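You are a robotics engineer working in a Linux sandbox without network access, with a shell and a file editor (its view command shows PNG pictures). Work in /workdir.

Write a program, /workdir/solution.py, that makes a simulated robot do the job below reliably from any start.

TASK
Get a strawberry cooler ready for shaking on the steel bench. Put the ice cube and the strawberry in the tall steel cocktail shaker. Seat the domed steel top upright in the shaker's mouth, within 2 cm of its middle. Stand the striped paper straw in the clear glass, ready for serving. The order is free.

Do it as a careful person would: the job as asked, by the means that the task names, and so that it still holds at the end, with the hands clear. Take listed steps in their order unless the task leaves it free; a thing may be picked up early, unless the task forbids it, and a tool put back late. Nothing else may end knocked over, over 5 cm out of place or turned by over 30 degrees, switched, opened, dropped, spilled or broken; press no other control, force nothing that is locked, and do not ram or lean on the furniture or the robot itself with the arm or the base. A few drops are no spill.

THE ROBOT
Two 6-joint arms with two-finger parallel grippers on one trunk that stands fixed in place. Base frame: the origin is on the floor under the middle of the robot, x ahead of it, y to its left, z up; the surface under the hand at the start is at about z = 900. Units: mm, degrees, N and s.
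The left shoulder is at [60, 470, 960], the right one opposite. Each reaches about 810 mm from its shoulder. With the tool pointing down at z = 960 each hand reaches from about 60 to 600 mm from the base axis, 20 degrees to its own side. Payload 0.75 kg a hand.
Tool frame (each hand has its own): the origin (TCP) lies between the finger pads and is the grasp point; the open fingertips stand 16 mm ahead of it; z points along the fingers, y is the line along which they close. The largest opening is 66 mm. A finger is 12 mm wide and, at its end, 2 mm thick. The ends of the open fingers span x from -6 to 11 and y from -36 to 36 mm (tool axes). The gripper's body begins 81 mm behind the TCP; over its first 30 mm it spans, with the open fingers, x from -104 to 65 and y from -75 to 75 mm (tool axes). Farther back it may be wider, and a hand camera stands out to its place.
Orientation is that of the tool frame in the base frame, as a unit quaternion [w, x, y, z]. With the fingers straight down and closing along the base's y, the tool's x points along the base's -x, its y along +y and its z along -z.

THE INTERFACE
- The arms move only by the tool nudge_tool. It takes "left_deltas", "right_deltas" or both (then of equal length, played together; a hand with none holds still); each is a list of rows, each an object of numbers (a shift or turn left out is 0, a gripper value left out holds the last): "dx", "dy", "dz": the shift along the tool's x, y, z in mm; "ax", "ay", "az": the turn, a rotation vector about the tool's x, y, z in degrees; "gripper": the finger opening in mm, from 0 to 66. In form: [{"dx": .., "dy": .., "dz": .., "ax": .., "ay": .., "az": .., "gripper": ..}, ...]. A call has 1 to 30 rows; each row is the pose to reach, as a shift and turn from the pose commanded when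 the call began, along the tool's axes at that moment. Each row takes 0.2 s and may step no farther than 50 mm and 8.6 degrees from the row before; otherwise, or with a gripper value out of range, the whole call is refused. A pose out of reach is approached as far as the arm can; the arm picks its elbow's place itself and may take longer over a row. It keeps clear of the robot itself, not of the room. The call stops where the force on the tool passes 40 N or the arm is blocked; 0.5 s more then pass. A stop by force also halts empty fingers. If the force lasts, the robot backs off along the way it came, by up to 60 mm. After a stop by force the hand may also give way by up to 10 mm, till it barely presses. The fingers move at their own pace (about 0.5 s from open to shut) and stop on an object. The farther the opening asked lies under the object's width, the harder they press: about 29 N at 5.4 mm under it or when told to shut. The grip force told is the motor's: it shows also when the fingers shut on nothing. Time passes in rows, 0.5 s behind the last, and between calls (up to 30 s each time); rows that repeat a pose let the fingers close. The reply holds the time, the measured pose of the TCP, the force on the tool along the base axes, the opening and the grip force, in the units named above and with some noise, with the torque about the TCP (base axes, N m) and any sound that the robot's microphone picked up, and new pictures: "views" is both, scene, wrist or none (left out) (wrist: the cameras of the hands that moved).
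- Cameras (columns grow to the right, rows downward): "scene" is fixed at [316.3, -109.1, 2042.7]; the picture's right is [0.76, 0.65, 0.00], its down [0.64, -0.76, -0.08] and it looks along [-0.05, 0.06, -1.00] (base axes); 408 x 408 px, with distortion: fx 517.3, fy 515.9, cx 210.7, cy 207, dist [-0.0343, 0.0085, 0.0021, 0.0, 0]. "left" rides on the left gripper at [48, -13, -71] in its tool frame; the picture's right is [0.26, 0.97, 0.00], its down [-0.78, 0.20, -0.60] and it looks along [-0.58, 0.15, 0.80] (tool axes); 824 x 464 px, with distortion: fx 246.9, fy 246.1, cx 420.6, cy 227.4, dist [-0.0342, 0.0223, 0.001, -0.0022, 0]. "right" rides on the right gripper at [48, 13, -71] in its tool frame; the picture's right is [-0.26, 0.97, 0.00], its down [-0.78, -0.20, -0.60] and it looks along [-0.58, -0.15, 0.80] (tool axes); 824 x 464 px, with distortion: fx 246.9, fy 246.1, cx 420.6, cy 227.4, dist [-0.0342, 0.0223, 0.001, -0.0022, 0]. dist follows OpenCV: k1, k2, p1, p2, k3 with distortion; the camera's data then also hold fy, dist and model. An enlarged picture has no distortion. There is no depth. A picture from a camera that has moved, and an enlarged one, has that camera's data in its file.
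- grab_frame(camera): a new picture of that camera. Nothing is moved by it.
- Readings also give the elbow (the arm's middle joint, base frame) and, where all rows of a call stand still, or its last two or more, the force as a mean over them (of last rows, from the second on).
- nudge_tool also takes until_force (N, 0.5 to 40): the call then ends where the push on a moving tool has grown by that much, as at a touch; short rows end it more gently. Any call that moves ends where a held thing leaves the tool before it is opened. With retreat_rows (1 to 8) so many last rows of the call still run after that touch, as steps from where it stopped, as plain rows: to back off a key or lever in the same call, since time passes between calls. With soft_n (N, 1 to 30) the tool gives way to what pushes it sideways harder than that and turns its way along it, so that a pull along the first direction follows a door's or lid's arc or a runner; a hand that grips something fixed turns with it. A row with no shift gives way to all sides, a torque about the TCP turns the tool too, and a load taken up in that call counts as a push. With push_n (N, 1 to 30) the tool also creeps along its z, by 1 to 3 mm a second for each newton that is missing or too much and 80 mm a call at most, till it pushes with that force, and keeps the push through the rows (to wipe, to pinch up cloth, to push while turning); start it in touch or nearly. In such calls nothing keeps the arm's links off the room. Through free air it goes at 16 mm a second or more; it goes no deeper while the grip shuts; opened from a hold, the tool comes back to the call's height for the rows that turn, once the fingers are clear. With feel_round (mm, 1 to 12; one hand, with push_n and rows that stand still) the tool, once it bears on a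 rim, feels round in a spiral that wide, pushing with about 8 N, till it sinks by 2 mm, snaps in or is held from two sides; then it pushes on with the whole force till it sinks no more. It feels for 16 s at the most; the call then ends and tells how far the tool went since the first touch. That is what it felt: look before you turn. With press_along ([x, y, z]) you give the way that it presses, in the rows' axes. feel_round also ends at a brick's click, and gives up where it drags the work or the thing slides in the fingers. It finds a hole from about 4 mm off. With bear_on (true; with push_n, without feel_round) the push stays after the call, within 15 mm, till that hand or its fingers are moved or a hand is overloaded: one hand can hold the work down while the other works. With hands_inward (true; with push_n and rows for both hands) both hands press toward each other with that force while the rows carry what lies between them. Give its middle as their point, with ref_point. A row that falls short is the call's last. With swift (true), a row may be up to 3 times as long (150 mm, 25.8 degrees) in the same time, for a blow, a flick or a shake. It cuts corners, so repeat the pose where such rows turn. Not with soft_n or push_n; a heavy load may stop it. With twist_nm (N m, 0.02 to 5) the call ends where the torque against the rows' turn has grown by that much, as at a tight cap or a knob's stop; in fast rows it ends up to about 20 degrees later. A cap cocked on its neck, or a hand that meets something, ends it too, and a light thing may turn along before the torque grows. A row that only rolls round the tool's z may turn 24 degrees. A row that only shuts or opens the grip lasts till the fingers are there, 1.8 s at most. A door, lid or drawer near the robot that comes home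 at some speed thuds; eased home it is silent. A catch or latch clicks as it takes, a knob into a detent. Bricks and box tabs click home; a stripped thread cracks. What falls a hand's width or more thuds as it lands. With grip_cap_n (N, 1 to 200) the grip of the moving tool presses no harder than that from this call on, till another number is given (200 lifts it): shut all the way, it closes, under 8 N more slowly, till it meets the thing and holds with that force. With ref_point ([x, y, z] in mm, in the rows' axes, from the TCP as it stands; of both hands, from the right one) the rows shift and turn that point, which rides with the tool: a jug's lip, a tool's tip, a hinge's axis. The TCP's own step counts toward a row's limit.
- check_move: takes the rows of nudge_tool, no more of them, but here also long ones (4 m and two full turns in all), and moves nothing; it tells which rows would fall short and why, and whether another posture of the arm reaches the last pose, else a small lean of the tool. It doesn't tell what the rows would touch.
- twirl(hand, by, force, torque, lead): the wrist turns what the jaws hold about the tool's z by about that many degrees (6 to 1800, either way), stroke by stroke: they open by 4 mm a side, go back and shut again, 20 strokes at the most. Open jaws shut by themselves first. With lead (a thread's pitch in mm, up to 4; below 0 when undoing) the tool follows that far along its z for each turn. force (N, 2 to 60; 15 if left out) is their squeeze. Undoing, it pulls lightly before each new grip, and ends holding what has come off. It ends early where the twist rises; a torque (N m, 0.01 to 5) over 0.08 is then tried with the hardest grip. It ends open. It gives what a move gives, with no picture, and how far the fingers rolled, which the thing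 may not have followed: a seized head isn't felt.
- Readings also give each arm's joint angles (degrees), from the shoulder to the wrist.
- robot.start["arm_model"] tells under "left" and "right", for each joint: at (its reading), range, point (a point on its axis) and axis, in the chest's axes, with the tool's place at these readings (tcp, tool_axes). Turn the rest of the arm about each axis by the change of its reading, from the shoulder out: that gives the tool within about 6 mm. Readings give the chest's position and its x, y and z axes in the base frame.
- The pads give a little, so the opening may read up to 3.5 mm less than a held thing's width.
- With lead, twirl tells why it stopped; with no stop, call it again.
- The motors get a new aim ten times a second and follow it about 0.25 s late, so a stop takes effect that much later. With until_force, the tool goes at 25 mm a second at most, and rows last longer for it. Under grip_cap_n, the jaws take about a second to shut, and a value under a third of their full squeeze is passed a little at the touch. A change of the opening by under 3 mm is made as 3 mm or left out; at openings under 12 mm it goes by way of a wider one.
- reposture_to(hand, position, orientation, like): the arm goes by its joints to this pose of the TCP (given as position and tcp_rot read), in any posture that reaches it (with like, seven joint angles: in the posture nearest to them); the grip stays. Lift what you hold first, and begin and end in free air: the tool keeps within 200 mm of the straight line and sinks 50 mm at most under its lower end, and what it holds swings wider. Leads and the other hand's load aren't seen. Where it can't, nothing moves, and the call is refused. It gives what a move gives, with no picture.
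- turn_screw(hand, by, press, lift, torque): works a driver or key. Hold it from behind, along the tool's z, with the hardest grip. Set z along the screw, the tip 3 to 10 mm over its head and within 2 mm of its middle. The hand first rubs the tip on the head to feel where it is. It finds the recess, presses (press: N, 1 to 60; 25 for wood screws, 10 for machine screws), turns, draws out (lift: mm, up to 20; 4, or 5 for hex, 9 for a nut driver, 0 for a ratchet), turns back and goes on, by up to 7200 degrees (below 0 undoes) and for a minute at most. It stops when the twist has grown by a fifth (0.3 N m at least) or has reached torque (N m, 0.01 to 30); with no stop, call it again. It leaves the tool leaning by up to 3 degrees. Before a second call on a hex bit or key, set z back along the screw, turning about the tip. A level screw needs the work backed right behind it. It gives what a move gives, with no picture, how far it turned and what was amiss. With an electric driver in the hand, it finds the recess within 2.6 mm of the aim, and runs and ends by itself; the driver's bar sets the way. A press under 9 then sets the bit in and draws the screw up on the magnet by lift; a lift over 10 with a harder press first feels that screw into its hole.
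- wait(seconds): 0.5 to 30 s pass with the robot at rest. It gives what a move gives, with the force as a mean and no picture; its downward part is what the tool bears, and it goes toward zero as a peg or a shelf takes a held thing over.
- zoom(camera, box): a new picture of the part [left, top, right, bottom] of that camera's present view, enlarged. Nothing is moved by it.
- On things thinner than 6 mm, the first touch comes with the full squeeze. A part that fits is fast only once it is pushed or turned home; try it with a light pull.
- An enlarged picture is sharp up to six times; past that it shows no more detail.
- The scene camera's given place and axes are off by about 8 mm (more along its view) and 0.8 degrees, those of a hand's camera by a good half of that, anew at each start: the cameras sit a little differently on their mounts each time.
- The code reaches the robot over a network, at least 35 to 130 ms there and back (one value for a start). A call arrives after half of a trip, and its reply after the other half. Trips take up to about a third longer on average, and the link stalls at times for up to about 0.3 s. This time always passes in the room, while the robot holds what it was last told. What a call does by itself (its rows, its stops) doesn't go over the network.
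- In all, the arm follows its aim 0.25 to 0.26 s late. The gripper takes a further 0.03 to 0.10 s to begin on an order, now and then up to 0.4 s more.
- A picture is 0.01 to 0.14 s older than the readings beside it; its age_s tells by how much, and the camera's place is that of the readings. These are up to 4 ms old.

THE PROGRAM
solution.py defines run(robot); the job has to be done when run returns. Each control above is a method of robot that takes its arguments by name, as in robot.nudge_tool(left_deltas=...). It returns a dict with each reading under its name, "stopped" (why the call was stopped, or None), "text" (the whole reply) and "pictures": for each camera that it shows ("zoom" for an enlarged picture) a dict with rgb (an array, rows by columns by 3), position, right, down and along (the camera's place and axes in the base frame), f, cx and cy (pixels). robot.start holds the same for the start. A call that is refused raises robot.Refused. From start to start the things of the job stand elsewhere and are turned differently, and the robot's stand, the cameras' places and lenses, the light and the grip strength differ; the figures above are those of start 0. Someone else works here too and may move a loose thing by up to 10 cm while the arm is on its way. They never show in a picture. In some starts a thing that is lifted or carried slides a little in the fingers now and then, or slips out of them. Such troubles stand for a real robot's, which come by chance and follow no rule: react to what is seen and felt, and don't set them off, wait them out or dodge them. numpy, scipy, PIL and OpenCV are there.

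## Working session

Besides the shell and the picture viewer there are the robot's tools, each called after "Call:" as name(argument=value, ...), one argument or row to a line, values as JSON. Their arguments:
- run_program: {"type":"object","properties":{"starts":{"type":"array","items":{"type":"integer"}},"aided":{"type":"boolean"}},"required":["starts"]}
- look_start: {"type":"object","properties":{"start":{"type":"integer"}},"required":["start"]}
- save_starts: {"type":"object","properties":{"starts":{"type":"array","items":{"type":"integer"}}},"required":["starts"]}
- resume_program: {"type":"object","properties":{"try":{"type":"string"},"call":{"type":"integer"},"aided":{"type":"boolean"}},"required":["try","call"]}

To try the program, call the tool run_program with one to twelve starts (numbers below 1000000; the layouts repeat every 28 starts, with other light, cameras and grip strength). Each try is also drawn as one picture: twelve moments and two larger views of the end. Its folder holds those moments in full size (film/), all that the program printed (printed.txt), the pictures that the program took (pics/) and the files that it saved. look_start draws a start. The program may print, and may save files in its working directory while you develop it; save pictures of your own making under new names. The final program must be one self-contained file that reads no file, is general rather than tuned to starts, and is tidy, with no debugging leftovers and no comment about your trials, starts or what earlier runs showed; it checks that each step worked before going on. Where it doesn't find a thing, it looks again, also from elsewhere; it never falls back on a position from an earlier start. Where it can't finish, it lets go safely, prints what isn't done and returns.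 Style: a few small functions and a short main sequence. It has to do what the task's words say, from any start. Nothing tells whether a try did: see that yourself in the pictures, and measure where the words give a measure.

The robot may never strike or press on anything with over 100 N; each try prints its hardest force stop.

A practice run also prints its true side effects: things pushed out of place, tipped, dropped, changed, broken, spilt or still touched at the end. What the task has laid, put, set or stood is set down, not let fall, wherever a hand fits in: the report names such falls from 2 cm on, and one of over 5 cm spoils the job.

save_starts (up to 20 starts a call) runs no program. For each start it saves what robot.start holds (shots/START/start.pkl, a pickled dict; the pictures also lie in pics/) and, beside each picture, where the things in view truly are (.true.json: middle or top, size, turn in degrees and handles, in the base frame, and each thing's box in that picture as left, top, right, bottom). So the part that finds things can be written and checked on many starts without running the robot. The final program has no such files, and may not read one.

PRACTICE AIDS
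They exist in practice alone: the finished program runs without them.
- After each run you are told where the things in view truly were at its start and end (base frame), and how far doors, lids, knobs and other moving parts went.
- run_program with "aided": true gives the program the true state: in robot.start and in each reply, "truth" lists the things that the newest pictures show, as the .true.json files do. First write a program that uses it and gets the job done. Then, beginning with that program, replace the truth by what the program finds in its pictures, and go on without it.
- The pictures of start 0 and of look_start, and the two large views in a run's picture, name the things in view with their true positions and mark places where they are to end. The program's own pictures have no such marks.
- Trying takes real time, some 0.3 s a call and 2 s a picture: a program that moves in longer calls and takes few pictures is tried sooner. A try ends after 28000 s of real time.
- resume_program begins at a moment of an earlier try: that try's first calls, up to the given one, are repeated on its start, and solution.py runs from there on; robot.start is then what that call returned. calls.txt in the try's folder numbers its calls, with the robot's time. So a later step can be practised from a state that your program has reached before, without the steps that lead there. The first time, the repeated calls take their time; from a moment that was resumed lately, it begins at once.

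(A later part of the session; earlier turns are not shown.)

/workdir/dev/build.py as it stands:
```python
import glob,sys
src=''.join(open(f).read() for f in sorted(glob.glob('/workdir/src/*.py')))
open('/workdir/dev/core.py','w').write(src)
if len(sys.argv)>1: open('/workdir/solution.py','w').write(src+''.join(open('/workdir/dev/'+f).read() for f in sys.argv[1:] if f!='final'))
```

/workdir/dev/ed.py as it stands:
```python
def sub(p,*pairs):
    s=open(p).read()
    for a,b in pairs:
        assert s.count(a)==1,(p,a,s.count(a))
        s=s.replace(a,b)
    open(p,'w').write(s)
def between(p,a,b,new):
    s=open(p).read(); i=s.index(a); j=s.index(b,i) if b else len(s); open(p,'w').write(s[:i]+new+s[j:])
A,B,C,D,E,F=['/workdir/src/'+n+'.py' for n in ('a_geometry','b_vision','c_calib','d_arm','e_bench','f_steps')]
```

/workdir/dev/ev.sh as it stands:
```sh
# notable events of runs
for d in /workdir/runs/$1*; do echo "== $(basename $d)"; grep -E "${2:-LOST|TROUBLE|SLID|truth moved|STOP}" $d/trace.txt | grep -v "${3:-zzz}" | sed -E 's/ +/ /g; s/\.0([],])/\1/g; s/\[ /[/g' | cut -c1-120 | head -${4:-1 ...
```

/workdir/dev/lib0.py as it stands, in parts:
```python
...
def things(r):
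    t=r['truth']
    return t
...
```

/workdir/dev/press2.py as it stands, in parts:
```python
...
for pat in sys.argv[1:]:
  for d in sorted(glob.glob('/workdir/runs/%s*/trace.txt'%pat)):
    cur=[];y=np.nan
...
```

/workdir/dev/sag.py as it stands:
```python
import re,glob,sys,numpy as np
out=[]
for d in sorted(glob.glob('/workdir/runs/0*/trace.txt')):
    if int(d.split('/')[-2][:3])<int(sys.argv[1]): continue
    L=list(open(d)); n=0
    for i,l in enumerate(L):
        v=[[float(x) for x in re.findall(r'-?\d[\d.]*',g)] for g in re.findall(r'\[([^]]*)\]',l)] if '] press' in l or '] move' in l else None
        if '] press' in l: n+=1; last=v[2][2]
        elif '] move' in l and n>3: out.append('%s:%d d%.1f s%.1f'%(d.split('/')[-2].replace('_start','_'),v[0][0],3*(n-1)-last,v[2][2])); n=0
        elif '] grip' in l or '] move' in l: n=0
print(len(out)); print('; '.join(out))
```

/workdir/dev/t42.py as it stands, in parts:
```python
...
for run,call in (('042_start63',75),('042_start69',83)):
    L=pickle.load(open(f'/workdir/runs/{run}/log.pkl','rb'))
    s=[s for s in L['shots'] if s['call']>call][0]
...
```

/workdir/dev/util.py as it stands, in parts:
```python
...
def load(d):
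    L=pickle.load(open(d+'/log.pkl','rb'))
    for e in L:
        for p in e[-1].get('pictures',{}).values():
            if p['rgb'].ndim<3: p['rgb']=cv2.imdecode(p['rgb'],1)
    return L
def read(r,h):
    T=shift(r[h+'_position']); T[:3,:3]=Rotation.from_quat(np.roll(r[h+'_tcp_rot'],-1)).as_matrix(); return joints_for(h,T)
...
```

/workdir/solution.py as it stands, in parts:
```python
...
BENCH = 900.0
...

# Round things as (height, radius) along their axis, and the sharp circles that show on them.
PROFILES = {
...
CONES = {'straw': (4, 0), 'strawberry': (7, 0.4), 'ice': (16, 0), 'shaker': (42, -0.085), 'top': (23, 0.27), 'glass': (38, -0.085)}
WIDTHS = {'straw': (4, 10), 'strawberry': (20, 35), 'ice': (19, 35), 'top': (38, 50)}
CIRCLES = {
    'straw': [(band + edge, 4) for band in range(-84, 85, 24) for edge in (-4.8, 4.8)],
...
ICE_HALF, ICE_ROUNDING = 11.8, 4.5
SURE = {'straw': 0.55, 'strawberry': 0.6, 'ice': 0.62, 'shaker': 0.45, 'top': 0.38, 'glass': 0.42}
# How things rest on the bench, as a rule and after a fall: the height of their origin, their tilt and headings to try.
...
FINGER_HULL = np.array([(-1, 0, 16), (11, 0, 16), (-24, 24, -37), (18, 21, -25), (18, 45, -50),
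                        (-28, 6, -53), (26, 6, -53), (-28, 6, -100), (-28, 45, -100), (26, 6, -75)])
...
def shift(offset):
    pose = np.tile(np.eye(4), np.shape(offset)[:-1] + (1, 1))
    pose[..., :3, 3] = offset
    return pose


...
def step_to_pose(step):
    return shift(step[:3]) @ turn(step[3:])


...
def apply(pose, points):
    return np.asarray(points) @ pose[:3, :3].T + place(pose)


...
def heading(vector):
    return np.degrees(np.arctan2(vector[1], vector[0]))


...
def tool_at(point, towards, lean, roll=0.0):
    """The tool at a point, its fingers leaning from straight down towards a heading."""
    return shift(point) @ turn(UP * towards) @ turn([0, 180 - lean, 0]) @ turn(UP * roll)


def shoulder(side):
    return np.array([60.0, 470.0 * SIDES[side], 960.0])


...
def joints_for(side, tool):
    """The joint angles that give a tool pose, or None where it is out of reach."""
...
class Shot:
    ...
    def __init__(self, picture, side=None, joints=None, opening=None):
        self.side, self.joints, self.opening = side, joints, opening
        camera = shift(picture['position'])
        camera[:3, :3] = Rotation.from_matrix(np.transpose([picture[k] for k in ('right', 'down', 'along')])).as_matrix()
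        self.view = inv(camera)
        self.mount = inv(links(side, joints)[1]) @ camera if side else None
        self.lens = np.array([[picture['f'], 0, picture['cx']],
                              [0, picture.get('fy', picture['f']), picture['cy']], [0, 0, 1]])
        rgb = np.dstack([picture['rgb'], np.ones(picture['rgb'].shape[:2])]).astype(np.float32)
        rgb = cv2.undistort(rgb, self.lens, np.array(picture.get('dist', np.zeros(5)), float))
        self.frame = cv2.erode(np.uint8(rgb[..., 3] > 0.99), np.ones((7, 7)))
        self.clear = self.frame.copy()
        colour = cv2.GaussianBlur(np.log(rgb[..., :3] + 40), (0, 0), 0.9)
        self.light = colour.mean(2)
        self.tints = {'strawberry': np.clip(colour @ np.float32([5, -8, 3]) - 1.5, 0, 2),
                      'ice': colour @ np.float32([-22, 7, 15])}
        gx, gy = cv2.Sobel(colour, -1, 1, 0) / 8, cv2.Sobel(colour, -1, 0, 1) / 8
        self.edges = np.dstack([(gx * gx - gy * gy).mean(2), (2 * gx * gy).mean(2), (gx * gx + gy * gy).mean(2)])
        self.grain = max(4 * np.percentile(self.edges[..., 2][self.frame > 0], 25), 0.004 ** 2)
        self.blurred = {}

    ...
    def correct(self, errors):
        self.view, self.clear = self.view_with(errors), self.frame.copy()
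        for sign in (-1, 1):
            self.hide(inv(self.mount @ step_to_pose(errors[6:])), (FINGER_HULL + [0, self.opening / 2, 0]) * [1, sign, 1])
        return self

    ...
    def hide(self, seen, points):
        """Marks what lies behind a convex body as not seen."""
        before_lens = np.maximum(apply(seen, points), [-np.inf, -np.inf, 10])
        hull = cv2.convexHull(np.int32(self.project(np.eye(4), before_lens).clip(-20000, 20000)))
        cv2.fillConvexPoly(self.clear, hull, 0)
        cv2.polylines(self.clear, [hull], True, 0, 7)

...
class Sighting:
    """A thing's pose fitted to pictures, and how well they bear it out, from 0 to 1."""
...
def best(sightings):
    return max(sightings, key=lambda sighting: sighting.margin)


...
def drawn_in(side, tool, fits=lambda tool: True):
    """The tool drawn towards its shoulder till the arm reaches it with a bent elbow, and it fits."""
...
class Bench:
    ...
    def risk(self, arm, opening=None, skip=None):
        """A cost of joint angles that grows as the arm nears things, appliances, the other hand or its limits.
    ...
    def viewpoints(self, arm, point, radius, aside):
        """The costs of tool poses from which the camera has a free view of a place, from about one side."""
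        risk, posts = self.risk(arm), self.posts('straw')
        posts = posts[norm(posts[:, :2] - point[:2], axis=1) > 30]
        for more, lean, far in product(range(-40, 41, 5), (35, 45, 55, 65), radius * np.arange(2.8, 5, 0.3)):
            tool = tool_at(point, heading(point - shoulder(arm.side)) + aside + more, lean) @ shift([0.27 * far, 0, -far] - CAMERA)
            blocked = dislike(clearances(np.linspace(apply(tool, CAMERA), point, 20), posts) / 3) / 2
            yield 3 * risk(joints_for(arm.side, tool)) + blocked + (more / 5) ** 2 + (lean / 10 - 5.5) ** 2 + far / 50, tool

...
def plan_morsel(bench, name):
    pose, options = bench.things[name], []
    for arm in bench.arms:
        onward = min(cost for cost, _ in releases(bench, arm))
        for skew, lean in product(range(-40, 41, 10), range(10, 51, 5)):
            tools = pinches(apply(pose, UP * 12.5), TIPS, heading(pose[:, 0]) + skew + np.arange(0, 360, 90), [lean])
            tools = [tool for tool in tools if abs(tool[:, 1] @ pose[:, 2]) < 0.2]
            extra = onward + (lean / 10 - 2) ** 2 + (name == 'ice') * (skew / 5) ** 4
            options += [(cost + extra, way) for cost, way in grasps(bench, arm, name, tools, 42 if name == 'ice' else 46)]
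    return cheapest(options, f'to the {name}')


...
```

View /workdir/runs/055_start1009/film.png

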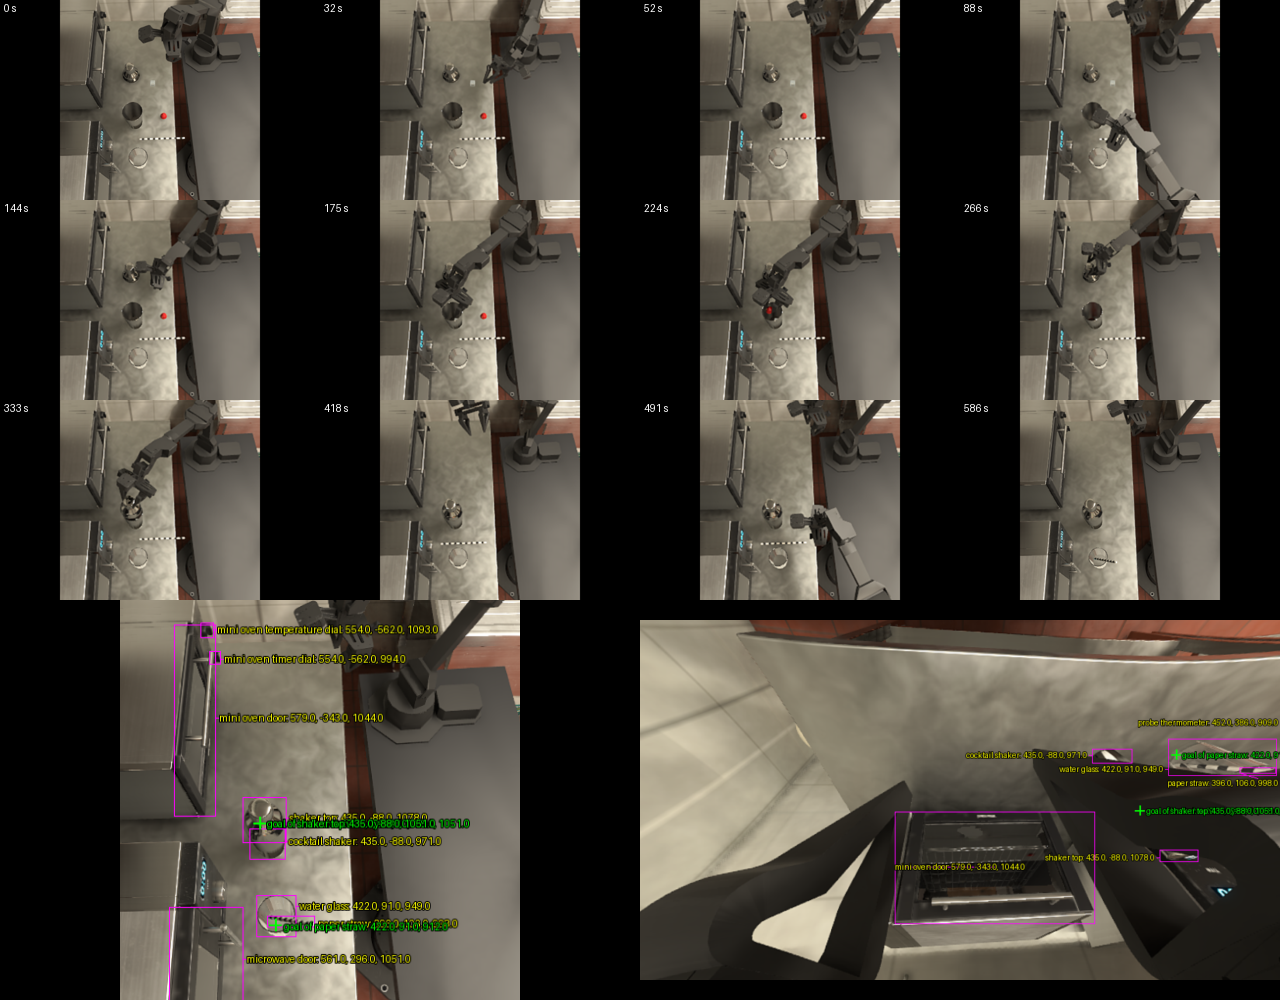

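Call:
run_program(
  starts=[1016,1017,1018,1019,1020,1021,1022,1023],
)

```text
start 1016: the program ran to its end; ended at 475 s after 235 calls; force stops 0; side effects: none; picture: runs/056_start1016/film.png
truly, at the start (base frame, mm): ice cube middle [434.0, -204.0, 912.0], turned 176.0 degrees; cocktail shaker middle [518.0, -133.0, 971.0], turned -13.0 degrees; hulled strawberry middle [423.0, -135.0, 916.0], turned 30.0 degrees; shaker top middle [465.0, -365.0, 946.0], turned 158.0 degrees; paper straw middle [414.0, 17.0, 904.0], turned -95.0 degrees; water glass top [477.0, 95.0, 912.0], turned 172.0 degrees; probe thermometer middle [560.0, 402.0, 909.0], turned -95.0 degrees; mini oven door middle [664.0, -330.0, 1044.0], turned to -0.0 degrees (shut 0.0, open 88.0); microwave door middle [666.0, 310.0, 1051.0], turned to 0.0 degrees (shut 0.0, open 100.0); mini oven temperature dial middle [632.0, -548.0, 1093.0], turned to 0.0 degrees (shut 0.0, open 270.0)
truly, at the end (base frame, mm): cocktail shaker middle [519.0, -133.0, 971.0], turned -14.0 degrees; shaker top middle [519.0, -133.0, 1078.0], turned 150.0 degrees; paper straw middle [461.0, 119.0, 999.0], turned 24.0 degrees; water glass top [477.0, 95.0, 912.0], turned 172.0 degrees; probe thermometer middle [560.0, 402.0, 909.0], turned -95.0 degrees; mini oven temperature dial middle [632.0, -548.0, 1093.0], turned to 0.0 degrees (shut 0.0, open 270.0); mini oven door middle [664.0, -330.0, 1044.0], turned to -0.0 degrees (shut 0.0, open 88.0); microwave door middle [666.0, 310.0, 1051.0], turned to 0.0 degrees (shut 0.0, open 100.0); water glass middle [477.0, 95.0, 949.0], turned 172.0 degrees; mini oven timer dial middle [632.0, -548.0, 994.0], turned to 0.0 degrees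 (shut 0.0, open 270.0)
truly, parts that move: mini oven door turns from 0 (shut) to 88 (open) degrees: -0 at the start, -0 to -0 on the way, -0 at the end; microwave door turns from 0 (shut) to 100 (open) degrees: 0 at the start, 0 to 0 on the way, 0 at the end; mini oven temperature dial turns from 0 (shut) to 270 (open) degrees: 0 at the start, 0 to 0 on the way, 0 at the end; microwave time dial turns from 0 (shut) to 330 (open) degrees: 0 at the start, 0 to 0 on the way, 0 at the end; mini oven timer dial turns from 0 (shut) to 270 (open) degrees: 0 at the start, 0 to 0 on the way, 0 at the end; microwave start button slides from 0 (shut) to 2 (open) mm: -0 at the start, -0 to -0 on the way, -0 at the end; microwave stop button slides from 0 (shut) to 2 (open) mm: -0 at the start, -0 to -0 on the way, -0 at the end; microwave turntable turns from 0 (shut) to 90 (open) degrees: 0 at the start, 0 to 0 on the way, 0 at the end

start 1017: the program ran to its end; ended at 475 s after 237 calls; force stops 0; side effects: none; picture: runs/056_start1017/film.png
truly, at the start (base frame, mm): ice cube middle [308.0, -213.0, 912.0], turned 41.0 degrees; cocktail shaker middle [489.0, -112.0, 971.0], turned -148.0 degrees; hulled strawberry middle [408.0, -205.0, 916.0], turned 19.0 degrees; shaker top middle [398.0, -318.0, 946.0], turned -143.0 degrees; paper straw middle [368.0, 2.0, 904.0], turned -96.0 degrees; water glass top [502.0, 143.0, 912.0], turned 13.0 degrees; probe thermometer middle [522.0, 383.0, 909.0], turned -96.0 degrees; microwave door middle [626.0, 288.0, 1051.0], turned to 0.0 degrees (shut 0.0, open 100.0); mini oven door middle [610.0, -351.0, 1044.0], turned to -0.0 degrees (shut 0.0, open 88.0); water glass middle [502.0, 143.0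, 949.0], turned 13.0 degrees; soup bowl middle [508.0, 786.0, 926.0], turned -95.0 degrees
truly, at the end (base frame, mm): cocktail shaker middle [487.0, -111.0, 971.0], turned -158.0 degrees; shaker top middle [487.0, -111.0, 1078.0], turned -106.0 degrees; paper straw middle [474.0, 150.0, 1000.0], turned 71.0 degrees; water glass top [502.0, 143.0, 912.0], turned 13.0 degrees; probe thermometer middle [522.0, 383.0, 909.0], turned -96.0 degrees; mini oven temperature dial middle [573.0, -569.0, 1093.0], turned to 0.0 degrees (shut 0.0, open 270.0); mini oven door middle [610.0, -351.0, 1044.0], turned to -0.0 degrees (shut 0.0, open 88.0); mini oven timer dial middle [573.0, -569.0, 994.0], turned to 0.0 degrees (shut 0.0, open 270.0); microwave door middle [626.0, 288.0, 1051.0], turned to 0.0 degrees (shut 0.0, open 100.0); water glass middle [502.0, 143.0, 949.0], turned 13.0 degrees
truly, parts that move: microwave door turns from 0 (shut) to 100 (open) degrees: 0 at the start, 0 to 0 on the way, 0 at the end; mini oven door turns from 0 (shut) to 88 (open) degrees: -0 at the start, -0 to -0 on the way, -0 at the end; microwave time dial turns from 0 (shut) to 330 (open) degrees: 0 at the start, 0 to 0 on the way, 0 at the end; microwave start button slides from 0 (shut) to 2 (open) mm: -0 at the start, -0 to -0 on the way, -0 at the end; mini oven timer dial turns from 0 (shut) to 270 (open) degrees: 0 at the start, 0 to 0 on the way, 0 at the end; microwave stop button slides from 0 (shut) to 2 (open) mm: -0 at the start, -0 to -0 on the way, -0 at the end; mini oven temperature dial turns from 0 (shut) to 270 (open) degrees: 0 at the start, 0 to 0 on the way, 0 at the end; microwave turntable turns from 0 (shut) to 90 (open) degrees: 0 at the start, 0 to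 0 on the way, 0 at the end

start 1018: the program ran to its end; ended at 553 s after 281 calls; force stops 0; side effects: none; picture: runs/056_start1018/film.png
truly, at the start (base frame, mm): ice cube middle [327.0, -143.0, 912.0], turned 128.0 degrees; cocktail shaker middle [433.0, -130.0, 971.0], turned 95.0 degrees; hulled strawberry middle [287.0, -62.0, 916.0], turned -65.0 degrees; shaker top middle [331.0, -285.0, 946.0], turned -168.0 degrees; paper straw middle [312.0, 51.0, 904.0], turned -89.0 degrees; water glass top [358.0, 193.0, 912.0], turned -74.0 degrees; probe thermometer middle [416.0, 449.0, 909.0], turned -89.0 degrees; microwave door middle [531.0, 368.0, 1051.0], turned to 0.0 degrees (shut 0.0, open 100.0); mini oven temperature dial middle [587.0, -489.0, 1093.0], turned to 0.0 degrees (shut 0.0, open 270.0); mini oven timer dial middle [587.0, -489.0, 994.0], turned to 0.0 degrees (shut 0.0, open 270.0); water glass middle [358.0, 193.0, 949.0], turned -74.0 degrees; mini oven door middle [596.0, -268.0, 1044.0], turned to -0.0 degrees (shut 0.0, open 88.0); microwave time dial middle [512.0, 123.0, 1057.0], turned to 0.0 degrees (shut 0.0, open 330.0); microwave stop button middle [520.0, 145.0, 950.0], slid to -0.0 (shut 0.0, open 2.0); soup bowl middle [351.0, 847.0, 926.0], turned -87.0 degrees
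truly, at the end (base frame, mm): cocktail shaker middle [434.0, -129.0, 971.0], turned 99.0 degrees; shaker top middle [434.0, -129.0, 1078.0], turned -149.0 degrees; paper straw middle [385.0, 179.0, 999.0], turned 79.0 degrees; water glass top [358.0, 193.0, 912.0], turned -74.0 degrees; probe thermometer middle [416.0, 449.0, 909.0], turned -89.0 degrees; microwave door middle [531.0, 368.0, 1051.0], turned to 0.0 degrees (shut 0.0, open 100.0); water glass middle [358.0, 193.0, 949.0], turned -74.0 degrees; mini oven temperature dial middle [587.0, -489.0, 1093.0], turned to 0.0 degrees (shut 0.0, open 270.0); mini oven door middle [596.0, -268.0, 1044.0], turned to -0.0 degrees (shut 0.0, open 88.0); mini oven timer dial middle [587.0, -489.0, 994.0], turned to 0.0 degrees (shut 0.0, open 270.0); microwave time dial middle [512.0, 123.0, 1057.0], turned to 0.0 degrees (shut 0.0, open 330.0); microwave stop button middle [520.0, 145.0, 950.0], slid to -0.0 (shut 0.0, open 2.0)
truly, parts that move: microwave door turns from 0 (shut) to 100 (open) degrees: 0 at the start, 0 to 0 on the way, 0 at the end; mini oven temperature dial turns from 0 (shut) to 270 (open) degrees: 0 at the start, 0 to 0 on the way, 0 at the end; mini oven timer dial turns from 0 (shut) to 270 (open) degrees: 0 at the start, 0 to 0 on the way, 0 at the end; mini oven door turns from 0 (shut) to 88 (open) degrees: -0 at the start, -0 to -0 on the way, -0 at the end; microwave time dial turns from 0 (shut) to 330 (open) degrees: 0 at the start, 0 to 0 on the way, 0 at the end; microwave stop button slides from 0 (shut) to 2 (open) mm: -0 at the start, -0 to -0 on the way, -0 at the end; microwave start button slides from 0 (shut) to 2 (open) mm: -0 at the start, -0 to -0 on the way, -0 at the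 end; microwave turntable turns from 0 (shut) to 90 (open) degrees: 0 at the start, 0 to 0 on the way, 0 at the end

start 1019: the program ran to its end; ended at 459 s after 222 calls; force stops 0; side effects: none; picture: runs/056_start1019/film.png
truly, at the start (base frame, mm): ice cube middle [404.0, 15.0, 912.0], turned 17.0 degrees; cocktail shaker middle [505.0, 1.0, 971.0], turned -5.0 degrees; hulled strawberry middle [453.0, -103.0, 916.0], turned -151.0 degrees; shaker top middle [405.0, -211.0, 946.0], turned 130.0 degrees; paper straw middle [349.0, 60.0, 904.0], turned -84.0 degrees; water glass top [371.0, 129.0, 912.0], turned 89.0 degrees; probe thermometer middle [419.0, 465.0, 909.0], turned -84.0 degrees; microwave door middle [541.0, 394.0, 1051.0], turned to 0.0 degrees (shut 0.0, open 100.0); mini oven temperature dial middle [670.0, -455.0, 1093.0], turned to 0.0 degrees (shut 0.0, open 270.0); mini oven timer dial middle [670.0, -455.0, 994.0], turned to 0.0 degrees (shut 0.0, open 270.0); water glass middle [371.0, 129.0, 949.0], turned 89.0 degrees; microwave time dial middle [542.0, 148.0, 1057.0], turned to 0.0 degrees (shut 0.0, open 330.0); mini oven door middle [660.0, -234.0, 1044.0], turned to -0.0 degrees (shut 0.0, open 88.0)
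truly, at the end (base frame, mm): cocktail shaker middle [507.0, 1.0, 971.0], turned -5.0 degrees; shaker top middle [506.0, 2.0, 1079.0], turned 131.0 degrees; paper straw middle [347.0, 145.0, 1000.0], turned 59.0 degrees; water glass top [371.0, 129.0, 912.0], turned 89.0 degrees; probe thermometer middle [419.0, 465.0, 909.0], turned -84.0 degrees; microwave door middle [541.0, 394.0, 1051.0], turned to 0.0 degrees (shut 0.0, open 100.0); water glass middle [371.0, 129.0, 949.0], turned 89.0 degrees; microwave time dial middle [542.0, 148.0, 1057.0], turned to 0.0 degrees (shut 0.0, open 330.0); mini oven temperature dial middle [670.0, -455.0, 1093.0], turned to 0.0 degrees (shut 0.0, open 270.0); microwave stop button middle [549.0, 171.0, 950.0], slid to -0.0 (shut 0.0, open 2.0)
truly, parts that move: microwave door turns from 0 (shut) to 100 (open) degrees: 0 at the start, 0 to 0 on the way, 0 at the end; mini oven temperature dial turns from 0 (shut) to 270 (open) degrees: 0 at the start, 0 to 0 on the way, 0 at the end; mini oven timer dial turns from 0 (shut) to 270 (open) degrees: 0 at the start, 0 to 0 on the way, 0 at the end; microwave time dial turns from 0 (shut) to 330 (open) degrees: 0 at the start, 0 to 0 on the way, 0 at the end; mini oven door turns from 0 (shut) to 88 (open) degrees: -0 at the start, -0 to -0 on the way, -0 at the end; microwave stop button slides from 0 (shut) to 2 (open) mm: -0 at the start, -0 to -0 on the way, -0 at the end; microwave start button slides from 0 (shut) to 2 (open) mm: -0 at the start, -0 to -0 on the way, -0 at the end; microwave turntable turns from 0 (shut) to 90 (open) degrees: 0 at the start, 0 to 0 on the way, 0 at the end

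start 1020: the program ran to its end; ended at 477 s after 229 calls; force stops 0; side effects: none; picture: runs/056_start1020/film.png
truly, at the start (base frame, mm): ice cube middle [289.0, -159.0, 912.0], turned -119.0 degrees; cocktail shaker middle [361.0, -56.0, 971.0], turned -98.0 degrees; hulled strawberry middle [286.0, -58.0, 916.0], turned 7.0 degrees; shaker top middle [335.0, -336.0, 946.0], turned 80.0 degrees; paper straw middle [289.0, 21.0, 904.0], turned -89.0 degrees; water glass top [366.0, 150.0, 912.0], turned 175.0 degrees; probe thermometer middle [398.0, 418.0, 909.0], turned -89.0 degrees; mini oven temperature dial middle [558.0, -521.0, 1093.0], turned to 0.0 degrees (shut 0.0, open 270.0); microwave door middle [512.0, 336.0, 1051.0], turned to 0.0 degrees (shut 0.0, open 100.0); mini oven timer dial middle [558.0, -521.0, 994.0], turned to 0.0 degrees (shut 0.0, open 270.0); mini oven door middle [570.0, -301.0, 1044.0], turned to -0.0 degrees (shut 0.0, open 88.0); water glass middle [366.0, 150.0, 949.0], turned 175.0 degrees; soup bowl middle [338.0, 817.0, 926.0], turned -88.0 degrees; microwave time dial middle [490.0, 91.0, 1057.0], turned to 0.0 degrees (shut 0.0, open 330.0)
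truly, at the end (base frame, mm): cocktail shaker middle [360.0, -56.0, 971.0], turned -98.0 degrees; shaker top middle [360.0, -56.0, 1078.0], turned 131.0 degrees; paper straw middle [343.0, 167.0, 1000.0], turned 62.0 degrees; water glass top [366.0, 150.0, 912.0], turned 175.0 degrees; probe thermometer middle [398.0, 418.0, 909.0], turned -89.0 degrees; microwave door middle [512.0, 336.0, 1051.0], turned to 0.0 degrees (shut 0.0, open 100.0); mini oven temperature dial middle [558.0, -521.0, 1093.0], turned to 0.0 degrees (shut 0.0, open 270.0); mini oven door middle [570.0, -301.0, 1044.0], turned to -0.0 degrees (shut 0.0, open 88.0); water glass middle [366.0, 150.0, 949.0], turned 175.0 degrees; mini oven timer dial middle [558.0, -521.0, 994.0], turned to 0.0 degrees (shut 0.0, open 270.0); microwave time dial middle [490.0, 91.0, 1057.0], turned to 0.0 degrees (shut 0.0, open 330.0); microwave stop button middle [499.0, 113.0, 950.0], slid to -0.0 (shut 0.0, open 2.0)
truly, parts that move: mini oven temperature dial turns from 0 (shut) to 270 (open) degrees: 0 at the start, 0 to 0 on the way, 0 at the end; microwave door turns from 0 (shut) to 100 (open) degrees: 0 at the start, 0 to 0 on the way, 0 at the end; mini oven timer dial turns from 0 (shut) to 270 (open) degrees: 0 at the start, 0 to 0 on the way, 0 at the end; mini oven door turns from 0 (shut) to 88 (open) degrees: -0 at the start, -0 to -0 on the way, -0 at the end; microwave time dial turns from 0 (shut) to 330 (open) degrees: 0 at the start, 0 to 0 on the way, 0 at the end; microwave stop button slides from 0 (shut) to 2 (open) mm: -0 at the start, -0 to -0 on the way, -0 at the end; microwave start button slides from 0 (shut) to 2 (open) mm: -0 at the start, -0 to -0 on the way, -0 at the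 end; microwave turntable turns from 0 (shut) to 90 (open) degrees: 0 at the start, 0 to 0 on the way, 0 at the end

start 1021: the program ran to its end; ended at 467 s after 235 calls; force stops 0; side effects: none; picture: runs/056_start1021/film.png
truly, at the start (base frame, mm): ice cube middle [333.0, -18.0, 912.0], turned 110.0 degrees; cocktail shaker middle [509.0, -82.0, 971.0], turned -109.0 degrees; hulled strawberry middle [341.0, -164.0, 916.0], turned -104.0 degrees; shaker top middle [474.0, -223.0, 946.0], turned 93.0 degrees; paper straw middle [377.0, 55.0, 904.0], turned -91.0 degrees; water glass top [442.0, 156.0, 912.0], turned 108.0 degrees; probe thermometer middle [497.0, 448.0, 909.0], turned -91.0 degrees; mini oven temperature dial middle [631.0, -495.0, 1093.0], turned to 0.0 degrees (shut 0.0, open 270.0); microwave door middle [609.0, 363.0, 1051.0], turned to 0.0 degrees (shut 0.0, open 100.0); mini oven timer dial middle [631.0, -495.0, 994.0], turned to 0.0 degrees (shut 0.0, open 270.0); water glass middle [442.0, 156.0, 949.0], turned 108.0 degrees; mini oven door middle [649.0, -275.0, 1044.0], turned to -0.0 degrees (shut 0.0, open 88.0)
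truly, at the end (base frame, mm): cocktail shaker middle [510.0, -81.0, 971.0], turned -109.0 degrees; shaker top middle [509.0, -80.0, 1079.0], turned 131.0 degrees; paper straw middle [414.0, 170.0, 999.0], turned 57.0 degrees; water glass top [442.0, 156.0, 912.0], turned 108.0 degrees; probe thermometer middle [497.0, 448.0, 909.0], turned -91.0 degrees; microwave door middle [609.0, 363.0, 1051.0], turned to 0.0 degrees (shut 0.0, open 100.0); water glass middle [442.0, 156.0, 949.0], turned 108.0 degrees; mini oven temperature dial middle [631.0, -495.0, 1093.0], turned to 0.0 degrees (shut 0.0, open 270.0); mini oven timer dial middle [631.0, -495.0, 994.0], turned to 0.0 degrees (shut 0.0, open 270.0); mini oven door middle [649.0, -275.0, 1044.0], turned to -0.0 degrees (shut 0.0, open 88.0)
truly, parts that move: mini oven temperature dial turns from 0 (shut) to 270 (open) degrees: 0 at the start, 0 to 0 on the way, 0 at the end; microwave door turns from 0 (shut) to 100 (open) degrees: 0 at the start, 0 to 0 on the way, 0 at the end; mini oven timer dial turns from 0 (shut) to 270 (open) degrees: 0 at the start, 0 to 0 on the way, 0 at the end; mini oven door turns from 0 (shut) to 88 (open) degrees: -0 at the start, -0 to -0 on the way, -0 at the end; microwave time dial turns from 0 (shut) to 330 (open) degrees: 0 at the start, 0 to 0 on the way, 0 at the end; microwave start button slides from 0 (shut) to 2 (open) mm: -0 at the start, -0 to -0 on the way, -0 at the end; microwave stop button slides from 0 (shut) to 2 (open) mm: -0 at the start, -0 to -0 on the way, -0 at the end; microwave turntable turns from 0 (shut) to 90 (open) degrees: 0 at the start, 0 to 0 on the way, 0 at the end

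start 1022: the program ran to its end; ended at 470 s after 239 calls; force stops 0; side effects: none; picture: runs/056_start1022/film.png
truly, at the start (base frame, mm): ice cube middle [389.0, -231.0, 912.0], turned -56.0 degrees; cocktail shaker middle [418.0, -54.0, 971.0], turned -119.0 degrees; hulled strawberry middle [311.0, -54.0, 916.0], turned -57.0 degrees; shaker top middle [476.0, -331.0, 946.0], turned -56.0 degrees; paper straw middle [334.0, 53.0, 904.0], turned -89.0 degrees; water glass top [388.0, 115.0, 912.0], turned 5.0 degrees; probe thermometer middle [444.0, 449.0, 909.0], turned -89.0 degrees; microwave door middle [558.0, 366.0, 1051.0], turned to 0.0 degrees (shut 0.0, open 100.0); mini oven temperature dial middle [602.0, -491.0, 1093.0], turned to 0.0 degrees (shut 0.0, open 270.0); mini oven timer dial middle [602.0, -491.0, 994.0], turned to 0.0 degrees (shut 0.0, open 270.0); mini oven door middle [614.0, -270.0, 1044.0], turned to -0.0 degrees (shut 0.0, open 88.0); water glass middle [388.0, 115.0, 949.0], turned 5.0 degrees; microwave time dial middle [535.0, 122.0, 1057.0], turned to 0.0 degrees (shut 0.0, open 330.0)
truly, at the end (base frame, mm): cocktail shaker middle [419.0, -53.0, 971.0], turned -119.0 degrees; shaker top middle [419.0, -53.0, 1078.0], turned 3.0 degrees; paper straw middle [365.0, 135.0, 999.0], turned 71.0 degrees; water glass top [388.0, 115.0, 912.0], turned 5.0 degrees; probe thermometer middle [444.0, 449.0, 909.0], turned -89.0 degrees; microwave door middle [558.0, 366.0, 1051.0], turned to 0.0 degrees (shut 0.0, open 100.0); mini oven temperature dial middle [602.0, -491.0, 1093.0], turned to 0.0 degrees (shut 0.0, open 270.0); water glass middle [388.0, 115.0, 949.0], turned 5.0 degrees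; mini oven timer dial middle [602.0, -491.0, 994.0], turned to 0.0 degrees (shut 0.0, open 270.0); mini oven door middle [614.0, -270.0, 1044.0], turned to -0.0 degrees (shut 0.0, open 88.0); microwave time dial middle [535.0, 122.0, 1057.0], turned to 0.0 degrees (shut 0.0, open 330.0); microwave stop button middle [544.0, 144.0, 950.0], slid to -0.0 (shut 0.0, open 2.0)
truly, parts that move: microwave door turns from 0 (shut) to 100 (open) degrees: 0 at the start, 0 to 0 on the way, 0 at the end; mini oven temperature dial turns from 0 (shut) to 270 (open) degrees: 0 at the start, 0 to 0 on the way, 0 at the end; mini oven timer dial turns from 0 (shut) to 270 (open) degrees: 0 at the start, 0 to 0 on the way, 0 at the end; mini oven door turns from 0 (shut) to 88 (open) degrees: -0 at the start, -0 to -0 on the way, -0 at the end; microwave time dial turns from 0 (shut) to 330 (open) degrees: 0 at the start, 0 to 0 on the way, 0 at the end; microwave start button slides from 0 (shut) to 2 (open) mm: -0 at the start, -0 to -0 on the way, -0 at the end; microwave stop button slides from 0 (shut) to 2 (open) mm: -0 at the start, -0 to -0 on the way, -0 at the end; microwave turntable turns from 0 (shut) to 90 (open) degrees: 0 at the start, 0 to 0 on the way, 0 at the end

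start 1023: the program ran to its end; ended at 456 s after 224 calls; force stops 0; side effects: none; picture: runs/056_start1023/film.png
truly, at the start (base frame, mm): ice cube middle [474.0, -166.0, 912.0], turned 19.0 degrees; cocktail shaker middle [500.0, -78.0, 971.0], turned 14.0 degrees; hulled strawberry middle [412.0, -75.0, 916.0], turned -174.0 degrees; shaker top middle [380.0, -217.0, 946.0], turned -177.0 degrees; paper straw middle [383.0, 17.0, 904.0], turned -93.0 degrees; water glass top [444.0, 127.0, 912.0], turned -15.0 degrees; probe thermometer middle [516.0, 407.0, 909.0], turned -93.0 degrees; mini oven temperature dial middle [620.0, -540.0, 1093.0], turned to 0.0 degrees (shut 0.0, open 270.0); mini oven timer dial middle [620.0, -540.0, 994.0], turned to 0.0 degrees (shut 0.0, open 270.0); microwave door middle [625.0, 318.0, 1051.0], turned to 0.0 degrees (shut 0.0, open 100.0); mini oven door middle [644.0, -321.0, 1044.0], turned to -0.0 degrees (shut 0.0, open 88.0); water glass middle [444.0, 127.0, 949.0], turned -15.0 degrees
truly, at the end (base frame, mm): cocktail shaker middle [501.0, -78.0, 971.0], turned 14.0 degrees; shaker top middle [501.0, -77.0, 1078.0], turned -151.0 degrees; paper straw middle [429.0, 153.0, 998.0], turned 18.0 degrees; water glass top [444.0, 127.0, 912.0], turned -15.0 degrees; probe thermometer middle [516.0, 407.0, 909.0], turned -93.0 degrees; microwave door middle [625.0, 318.0, 1051.0], turned to 0.0 degrees (shut 0.0, open 100.0); water glass middle [444.0, 127.0, 949.0], turned -15.0 degrees; mini oven temperature dial middle [620.0, -540.0, 1093.0], turned to 0.0 degrees (shut 0.0, open 270.0); mini oven door middle [644.0, -321.0, 1044.0], turned to -0.0 degrees (shut 0.0, open 88.0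); mini oven timer dial middle [620.0, -540.0, 994.0], turned to 0.0 degrees (shut 0.0, open 270.0)
truly, parts that move: mini oven temperature dial turns from 0 (shut) to 270 (open) degrees: 0 at the start, 0 to 0 on the way, 0 at the end; mini oven timer dial turns from 0 (shut) to 270 (open) degrees: 0 at the start, 0 to 0 on the way, 0 at the end; microwave door turns from 0 (shut) to 100 (open) degrees: 0 at the start, 0 to 0 on the way, 0 at the end; mini oven door turns from 0 (shut) to 88 (open) degrees: -0 at the start, -0 to -0 on the way, -0 at the end; microwave time dial turns from 0 (shut) to 330 (open) degrees: 0 at the start, 0 to 0 on the way, 0 at the end; microwave start button slides from 0 (shut) to 2 (open) mm: -0 at the start, -0 to -0 on the way, -0 at the end; microwave stop button slides from 0 (shut) to 2 (open) mm: -0 at the start, -0 to -0 on the way, -0 at the end; microwave turntable turns from 0 (shut) to 90 (open) degrees: 0 at the start, 0 to 0 on the way, 0 at the end
```

```bash
cd /workdir; sh dev/ev.sh 056 "LOST|TROUBLE|STOP" zzz 10; python3 dev/sag.py 56
```

```text
== 056_start1016
== 056_start1017
== 056_start1018
[62 167s] LOST shaker [23] score 0.24 vis 0.50 err [423. -135.4 972. ]
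== 056_start1019
== 056_start1020
== 056_start1021
[43 136s] LOST ice [18] score 0.01 vis 1.00 err [334.8 -21.3 913. ]
== 056_start1022
== 056_start1023
5
056_1016:145 d1.8 s-0.2; 056_1017:147 d1.2 s-3.8; 056_1018:166 d1.6 s-2.7; 056_1020:140 d1.5 s-3.0; 056_1022:141 d2.0 s-3.3
```

```bash
cd /workdir; cat > dev/inside.py <<'E'
import glob,sys,re,pickle,cv2,numpy as np
T=[]
for pat in sys.argv[1:]:
  for d in sorted(glob.glob('/workdir/runs/%s*'%pat)):
    l=[l for l in open(d+'/trace.txt') if 'shows' in l]; print(d[-4:],[' '.join(x.split()[3:4]+x.split()[5:]) for x in l])
    i=int(l[-1].split()[4]); S=pickle.load(open(d+'/log.pkl','rb'))['shots'][i]
    im=cv2.imdecode(S['pic']['rgb'],1)[...,::-1]; h,w=im.shape[:2]; im=cv2.resize(im[:,w//2-h//2:w//2+h//2],(200,200)).copy()
    cv2.putText(im,d[-4:],(2,14),0,.5,(0,255,0)); T.append(im)
cv2.imwrite('/workdir/dev/inside_%s.png'%sys.argv[1],np.vstack([np.hstack(T[i:i+8]) for i in range(0,len(T),8)]))
E
python3 dev/inside.py 055 056; ls runs/056_start1016/pics | head -5;  ls runs/056_start1016/pics | grep -c png
```

```text
1008 ['ice True 0.12 0.67', 'strawberry True 0.64 0.75']
1009 ['ice True 0.08 0.68', 'strawberry True 0.82 0.75']
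1010 ['ice True 0.08 0.69', 'strawberry True 0.75 0.72']
1011 ['ice True 0.13 0.63', 'strawberry True 0.50 0.74']
1012 ['ice True 0.07 0.69', 'strawberry True 0.54 0.07']
1013 ['ice True 0.13 0.63', 'strawberry True 0.67 0.77']
1014 ['ice True 0.05 0.64', 'strawberry True 0.67 0.65']
1015 ['ice True 0.10 0.74', 'strawberry True 0.71 0.78']
1016 ['ice True 0.06 0.69', 'strawberry True 0.54 0.32']
1017 ['ice True 0.09 0.68', 'strawberry True 0.69 0.67']
1018 ['ice True 0.10 0.60', 'strawberry True 0.55 0.61']
1019 ['ice True 0.07 0.69', 'strawberry True 0.83 0.74']
1020 ['ice True 0.12 0.64', 'strawberry True 0.44 0.12']
1021 ['ice True 0.07 0.64', 'strawberry True 0.53 0.08']
1022 ['ice True 0.10 0.68', 'strawberry True 0.63 0.71']
1023 ['ice True 0.06 0.62', 'strawberry True 0.54 0.66']
000_left.json
000_left.png
000_right.json
000_right.png
000_scene.json
75
```

View /workdir/dev/inside_055.png

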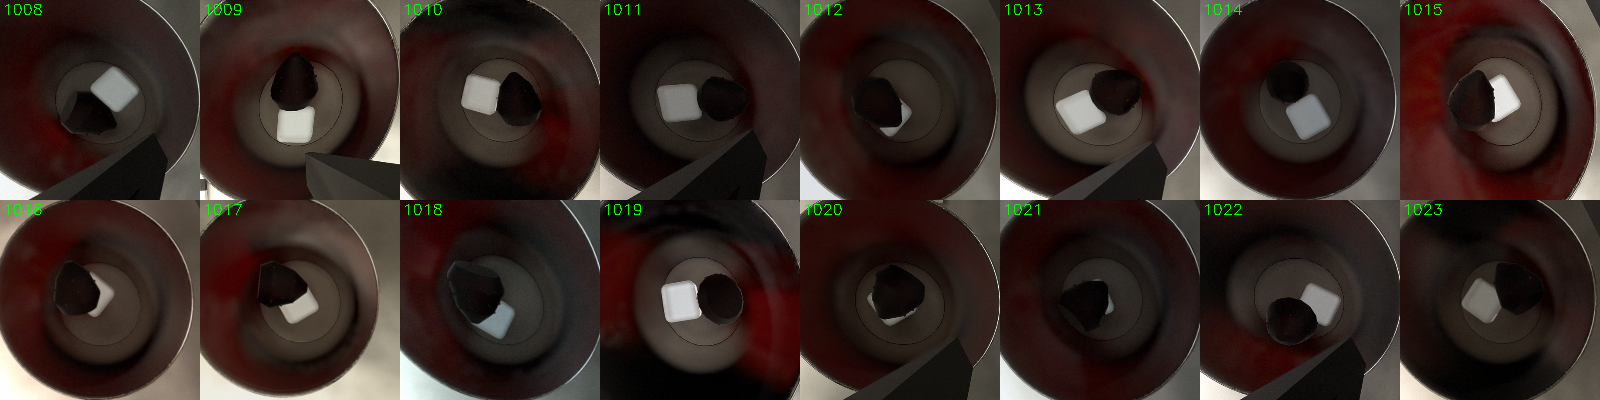

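```bash
cd /workdir; python3 dev/build.py final; awk 'length>120{print FILENAME": "FNR": "$0}' src/*.py; python3 -m pyflakes solution.py 2>&1 | head; python3 - <<'E'
import ast,re
s=open('/workdir/solution.py').read(); t=ast.parse(s)
names=[n.name for n in ast.walk(t) if isinstance(n,(ast.FunctionDef,ast.ClassDef))]+[x.id for n in t.body if isinstance(n,ast.Assign) for x in ast.walk(n.targets[0]) if isinstance(x,ast.Name)]+[a.asname or a.name for n in t.body if isinstance(n,(ast.Import,ast.ImportFrom)) for a in n.names]
print('unused',[n for n in names if len(re.findall(r'\b%s\b'%n,s))<2])
print('attrs',[a for a in set(re.findall(r'self\.(\w+)',s)) if len(re.findall(r'\b%s\b'%a,s))<2])
print('longest',sorted(((n.end_lineno-n.lineno+1,n.name) for n in ast.walk(t) if isinstance(n,ast.FunctionDef)),reverse=True)[:6])
print(re.findall(r'.*(?:open\(|truth|pickle|print\().*',s))
E
```

```text
src/a_geometry.py: 35: CONES = {'straw': (4, 0), 'strawberry': (7, 0.4), 'ice': (16, 0), 'shaker': (42, -0.085), 'top': (23, 0.27), 'glass': (38, -0.085)}
src/b_vision.py: 64:         camera[:3, :3] = Rotation.from_matrix(np.transpose([picture[k] for k in ('right', 'down', 'along')])).as_matrix()
src/b_vision.py: 89:             self.hide(inv(self.mount @ step_to_pose(errors[6:])), (FINGER_HULL + [0, self.opening / 2, 0]) * [1, sign, 1])
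src/b_vision.py: 232:     return best(Sighting(name, shots, pose, spread) for votes, pose in peaks[:6] if votes >= peaks[0][0] - 0.15 * len(shots))
src/e_bench.py: 110:             tool = drawn_in(arm.side, tool_at(apply(self.frame, [x, sign * y - 70, z + self.ceiling - BENCH]), sign * towards, lean, sign * roll),
src/e_bench.py: 227:             tool = tool_at(point, heading(point - shoulder(arm.side)) + aside + more, lean) @ shift([0.27 * far, 0, -far] - CAMERA)
src/e_bench.py: 229:             yield 3 * risk(joints_for(arm.side, tool)) + blocked + (more / 5) ** 2 + (lean / 10 - 5.5) ** 2 + far / 50, tool
src/f_steps.py: 65:             options += [(cost + extra, way) for cost, way in grasps(bench, arm, name, tools, 42 if name == 'ice' else 46)]
python3.13: No module named pyflakes
unused []
attrs []
longest [(22, 'risk'), (21, 'rough_errors'), (20, 'line_up'), (20, '__init__'), (18, 'likeness'), (17, 'pinpoint')]
["            print(f'trouble: {trouble}')", "            print(f'not done: {task}')", "        print('not done: take the hands clear')"]
```

```bash
cd /workdir; cat > /tmp/e2.py <<'E'
import sys; sys.path.insert(0,'/workdir/dev')
from ed import *
sub(A,("'ice': (16, 0), 'shaker': (42, -0.085),","'ice': (16, 0),\n         'shaker': (42, -0.085),"),
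("WIDTHS = {","# The openings between which the fingers are on a thing.\nWIDTHS = {"),
("CIRCLES = {","# The sharp circles that show on round things, as (height, radius).\nCIRCLES = {"),
("along their axis, and the sharp circles that show on them.","along their axis."),
("SURE = {","# The scores from which a sighting is trusted.\nSURE = {"))
sub(B,("""        camera = shift(picture['position'])
        camera[:3, :3] = Rotation.from_matrix(np.transpose([picture[k] for k in ('right', 'down', 'along')])).as_matrix()
""","""        camera, axes = shift(picture['position']), [picture[axis] for axis in ('right', 'down', 'along')]
        camera[:3, :3] = Rotation.from_matrix(np.transpose(axes)).as_matrix()
"""),
("""        for sign in (-1, 1):
            self.hide(inv(self.mount @ step_to_pose(errors[6:])), (FINGER_HULL + [0, self.opening / 2, 0]) * [1, sign, 1])
""","""        hand = inv(self.mount @ step_to_pose(errors[6:]))
        for sign in (-1, 1):
            self.hide(hand, (FINGER_HULL + [0, self.opening / 2, 0]) * [1, sign, 1])
"""),
("""    return best(Sighting(name, shots, pose, spread) for votes, pose in peaks[:6] if votes >= peaks[0][0] - 0.15 * len(shots))
""","""    enough = peaks[0][0] - 0.15 * len(shots)
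    return best(Sighting(name, shots, pose, spread) for votes, pose in peaks[:6] if votes >= enough)
"""))
sub(E,("""            tool = drawn_in(arm.side, tool_at(apply(self.frame, [x, sign * y - 70, z + self.ceiling - BENCH]), sign * towards, lean, sign * roll),
""","""            spot = apply(self.frame, [x, sign * y - 70, z + self.ceiling - BENCH])
            tool = drawn_in(arm.side, tool_at(spot, sign * towards, lean, sign * roll),
"""),
("""        for more, lean, far in product(""","""        towards = heading(point - shoulder(arm.side)) + aside
        for more, lean, far in product("""),
("tool_at(point, heading(point - shoulder(arm.side)) + aside + more, lean)","tool_at(point, towards + more, lean)"),
("""            yield 3 * risk(joints_for(arm.side, tool)) + blocked + (more / 5) ** 2 + (lean / 10 - 5.5) ** 2 + far / 50, tool
""","""            askew = (more / 5) ** 2 + (lean / 10 - 5.5) ** 2
            yield 3 * risk(joints_for(arm.side, tool)) + blocked + askew + far / 50, tool
"""))
sub(F,("    pose, options = bench.things[name], []\n","    pose, opening, options = bench.things[name], 42 if name == 'ice' else 46, []\n"),
("tools, 42 if name == 'ice' else 46)]","tools, opening)]"))
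E
python3 /tmp/e2.py; python3 dev/build.py final; awk 'length>120' solution.py; python3 -c "import solution"; wc solution.py; md5sum solution.py; rm -rf dev/src_057; cp -r src dev/src_057; tail -22 solution.py
```

```text
 1289  7731 61263 solution.py
28d78d103e1ff0d48fa9d639eec35d86  solution.py
            step(bench)
            return True
        except (Trouble, bench.robot.Refused) as trouble:
            print(f'trouble: {trouble}')
    return False


def clear_hands(bench):
    for arm in bench.arms:
        bench.park(arm)


def run(robot):
    bench = Bench(robot)
    ready = succeeds(bench, Bench.survey, 2)
    for task, step in (('put the ice cube in the shaker', partial(put_in_shaker, 'ice')),
                       ('put the strawberry in the shaker', partial(put_in_shaker, 'strawberry')),
                       ('seat the top', seat_top), ('stand the straw in the glass', stand_straw)):
        if not (ready and succeeds(bench, step, 4)):
            print(f'not done: {task}')
    if not succeeds(bench, clear_hands, 2):
        print('not done: take the hands clear')
```

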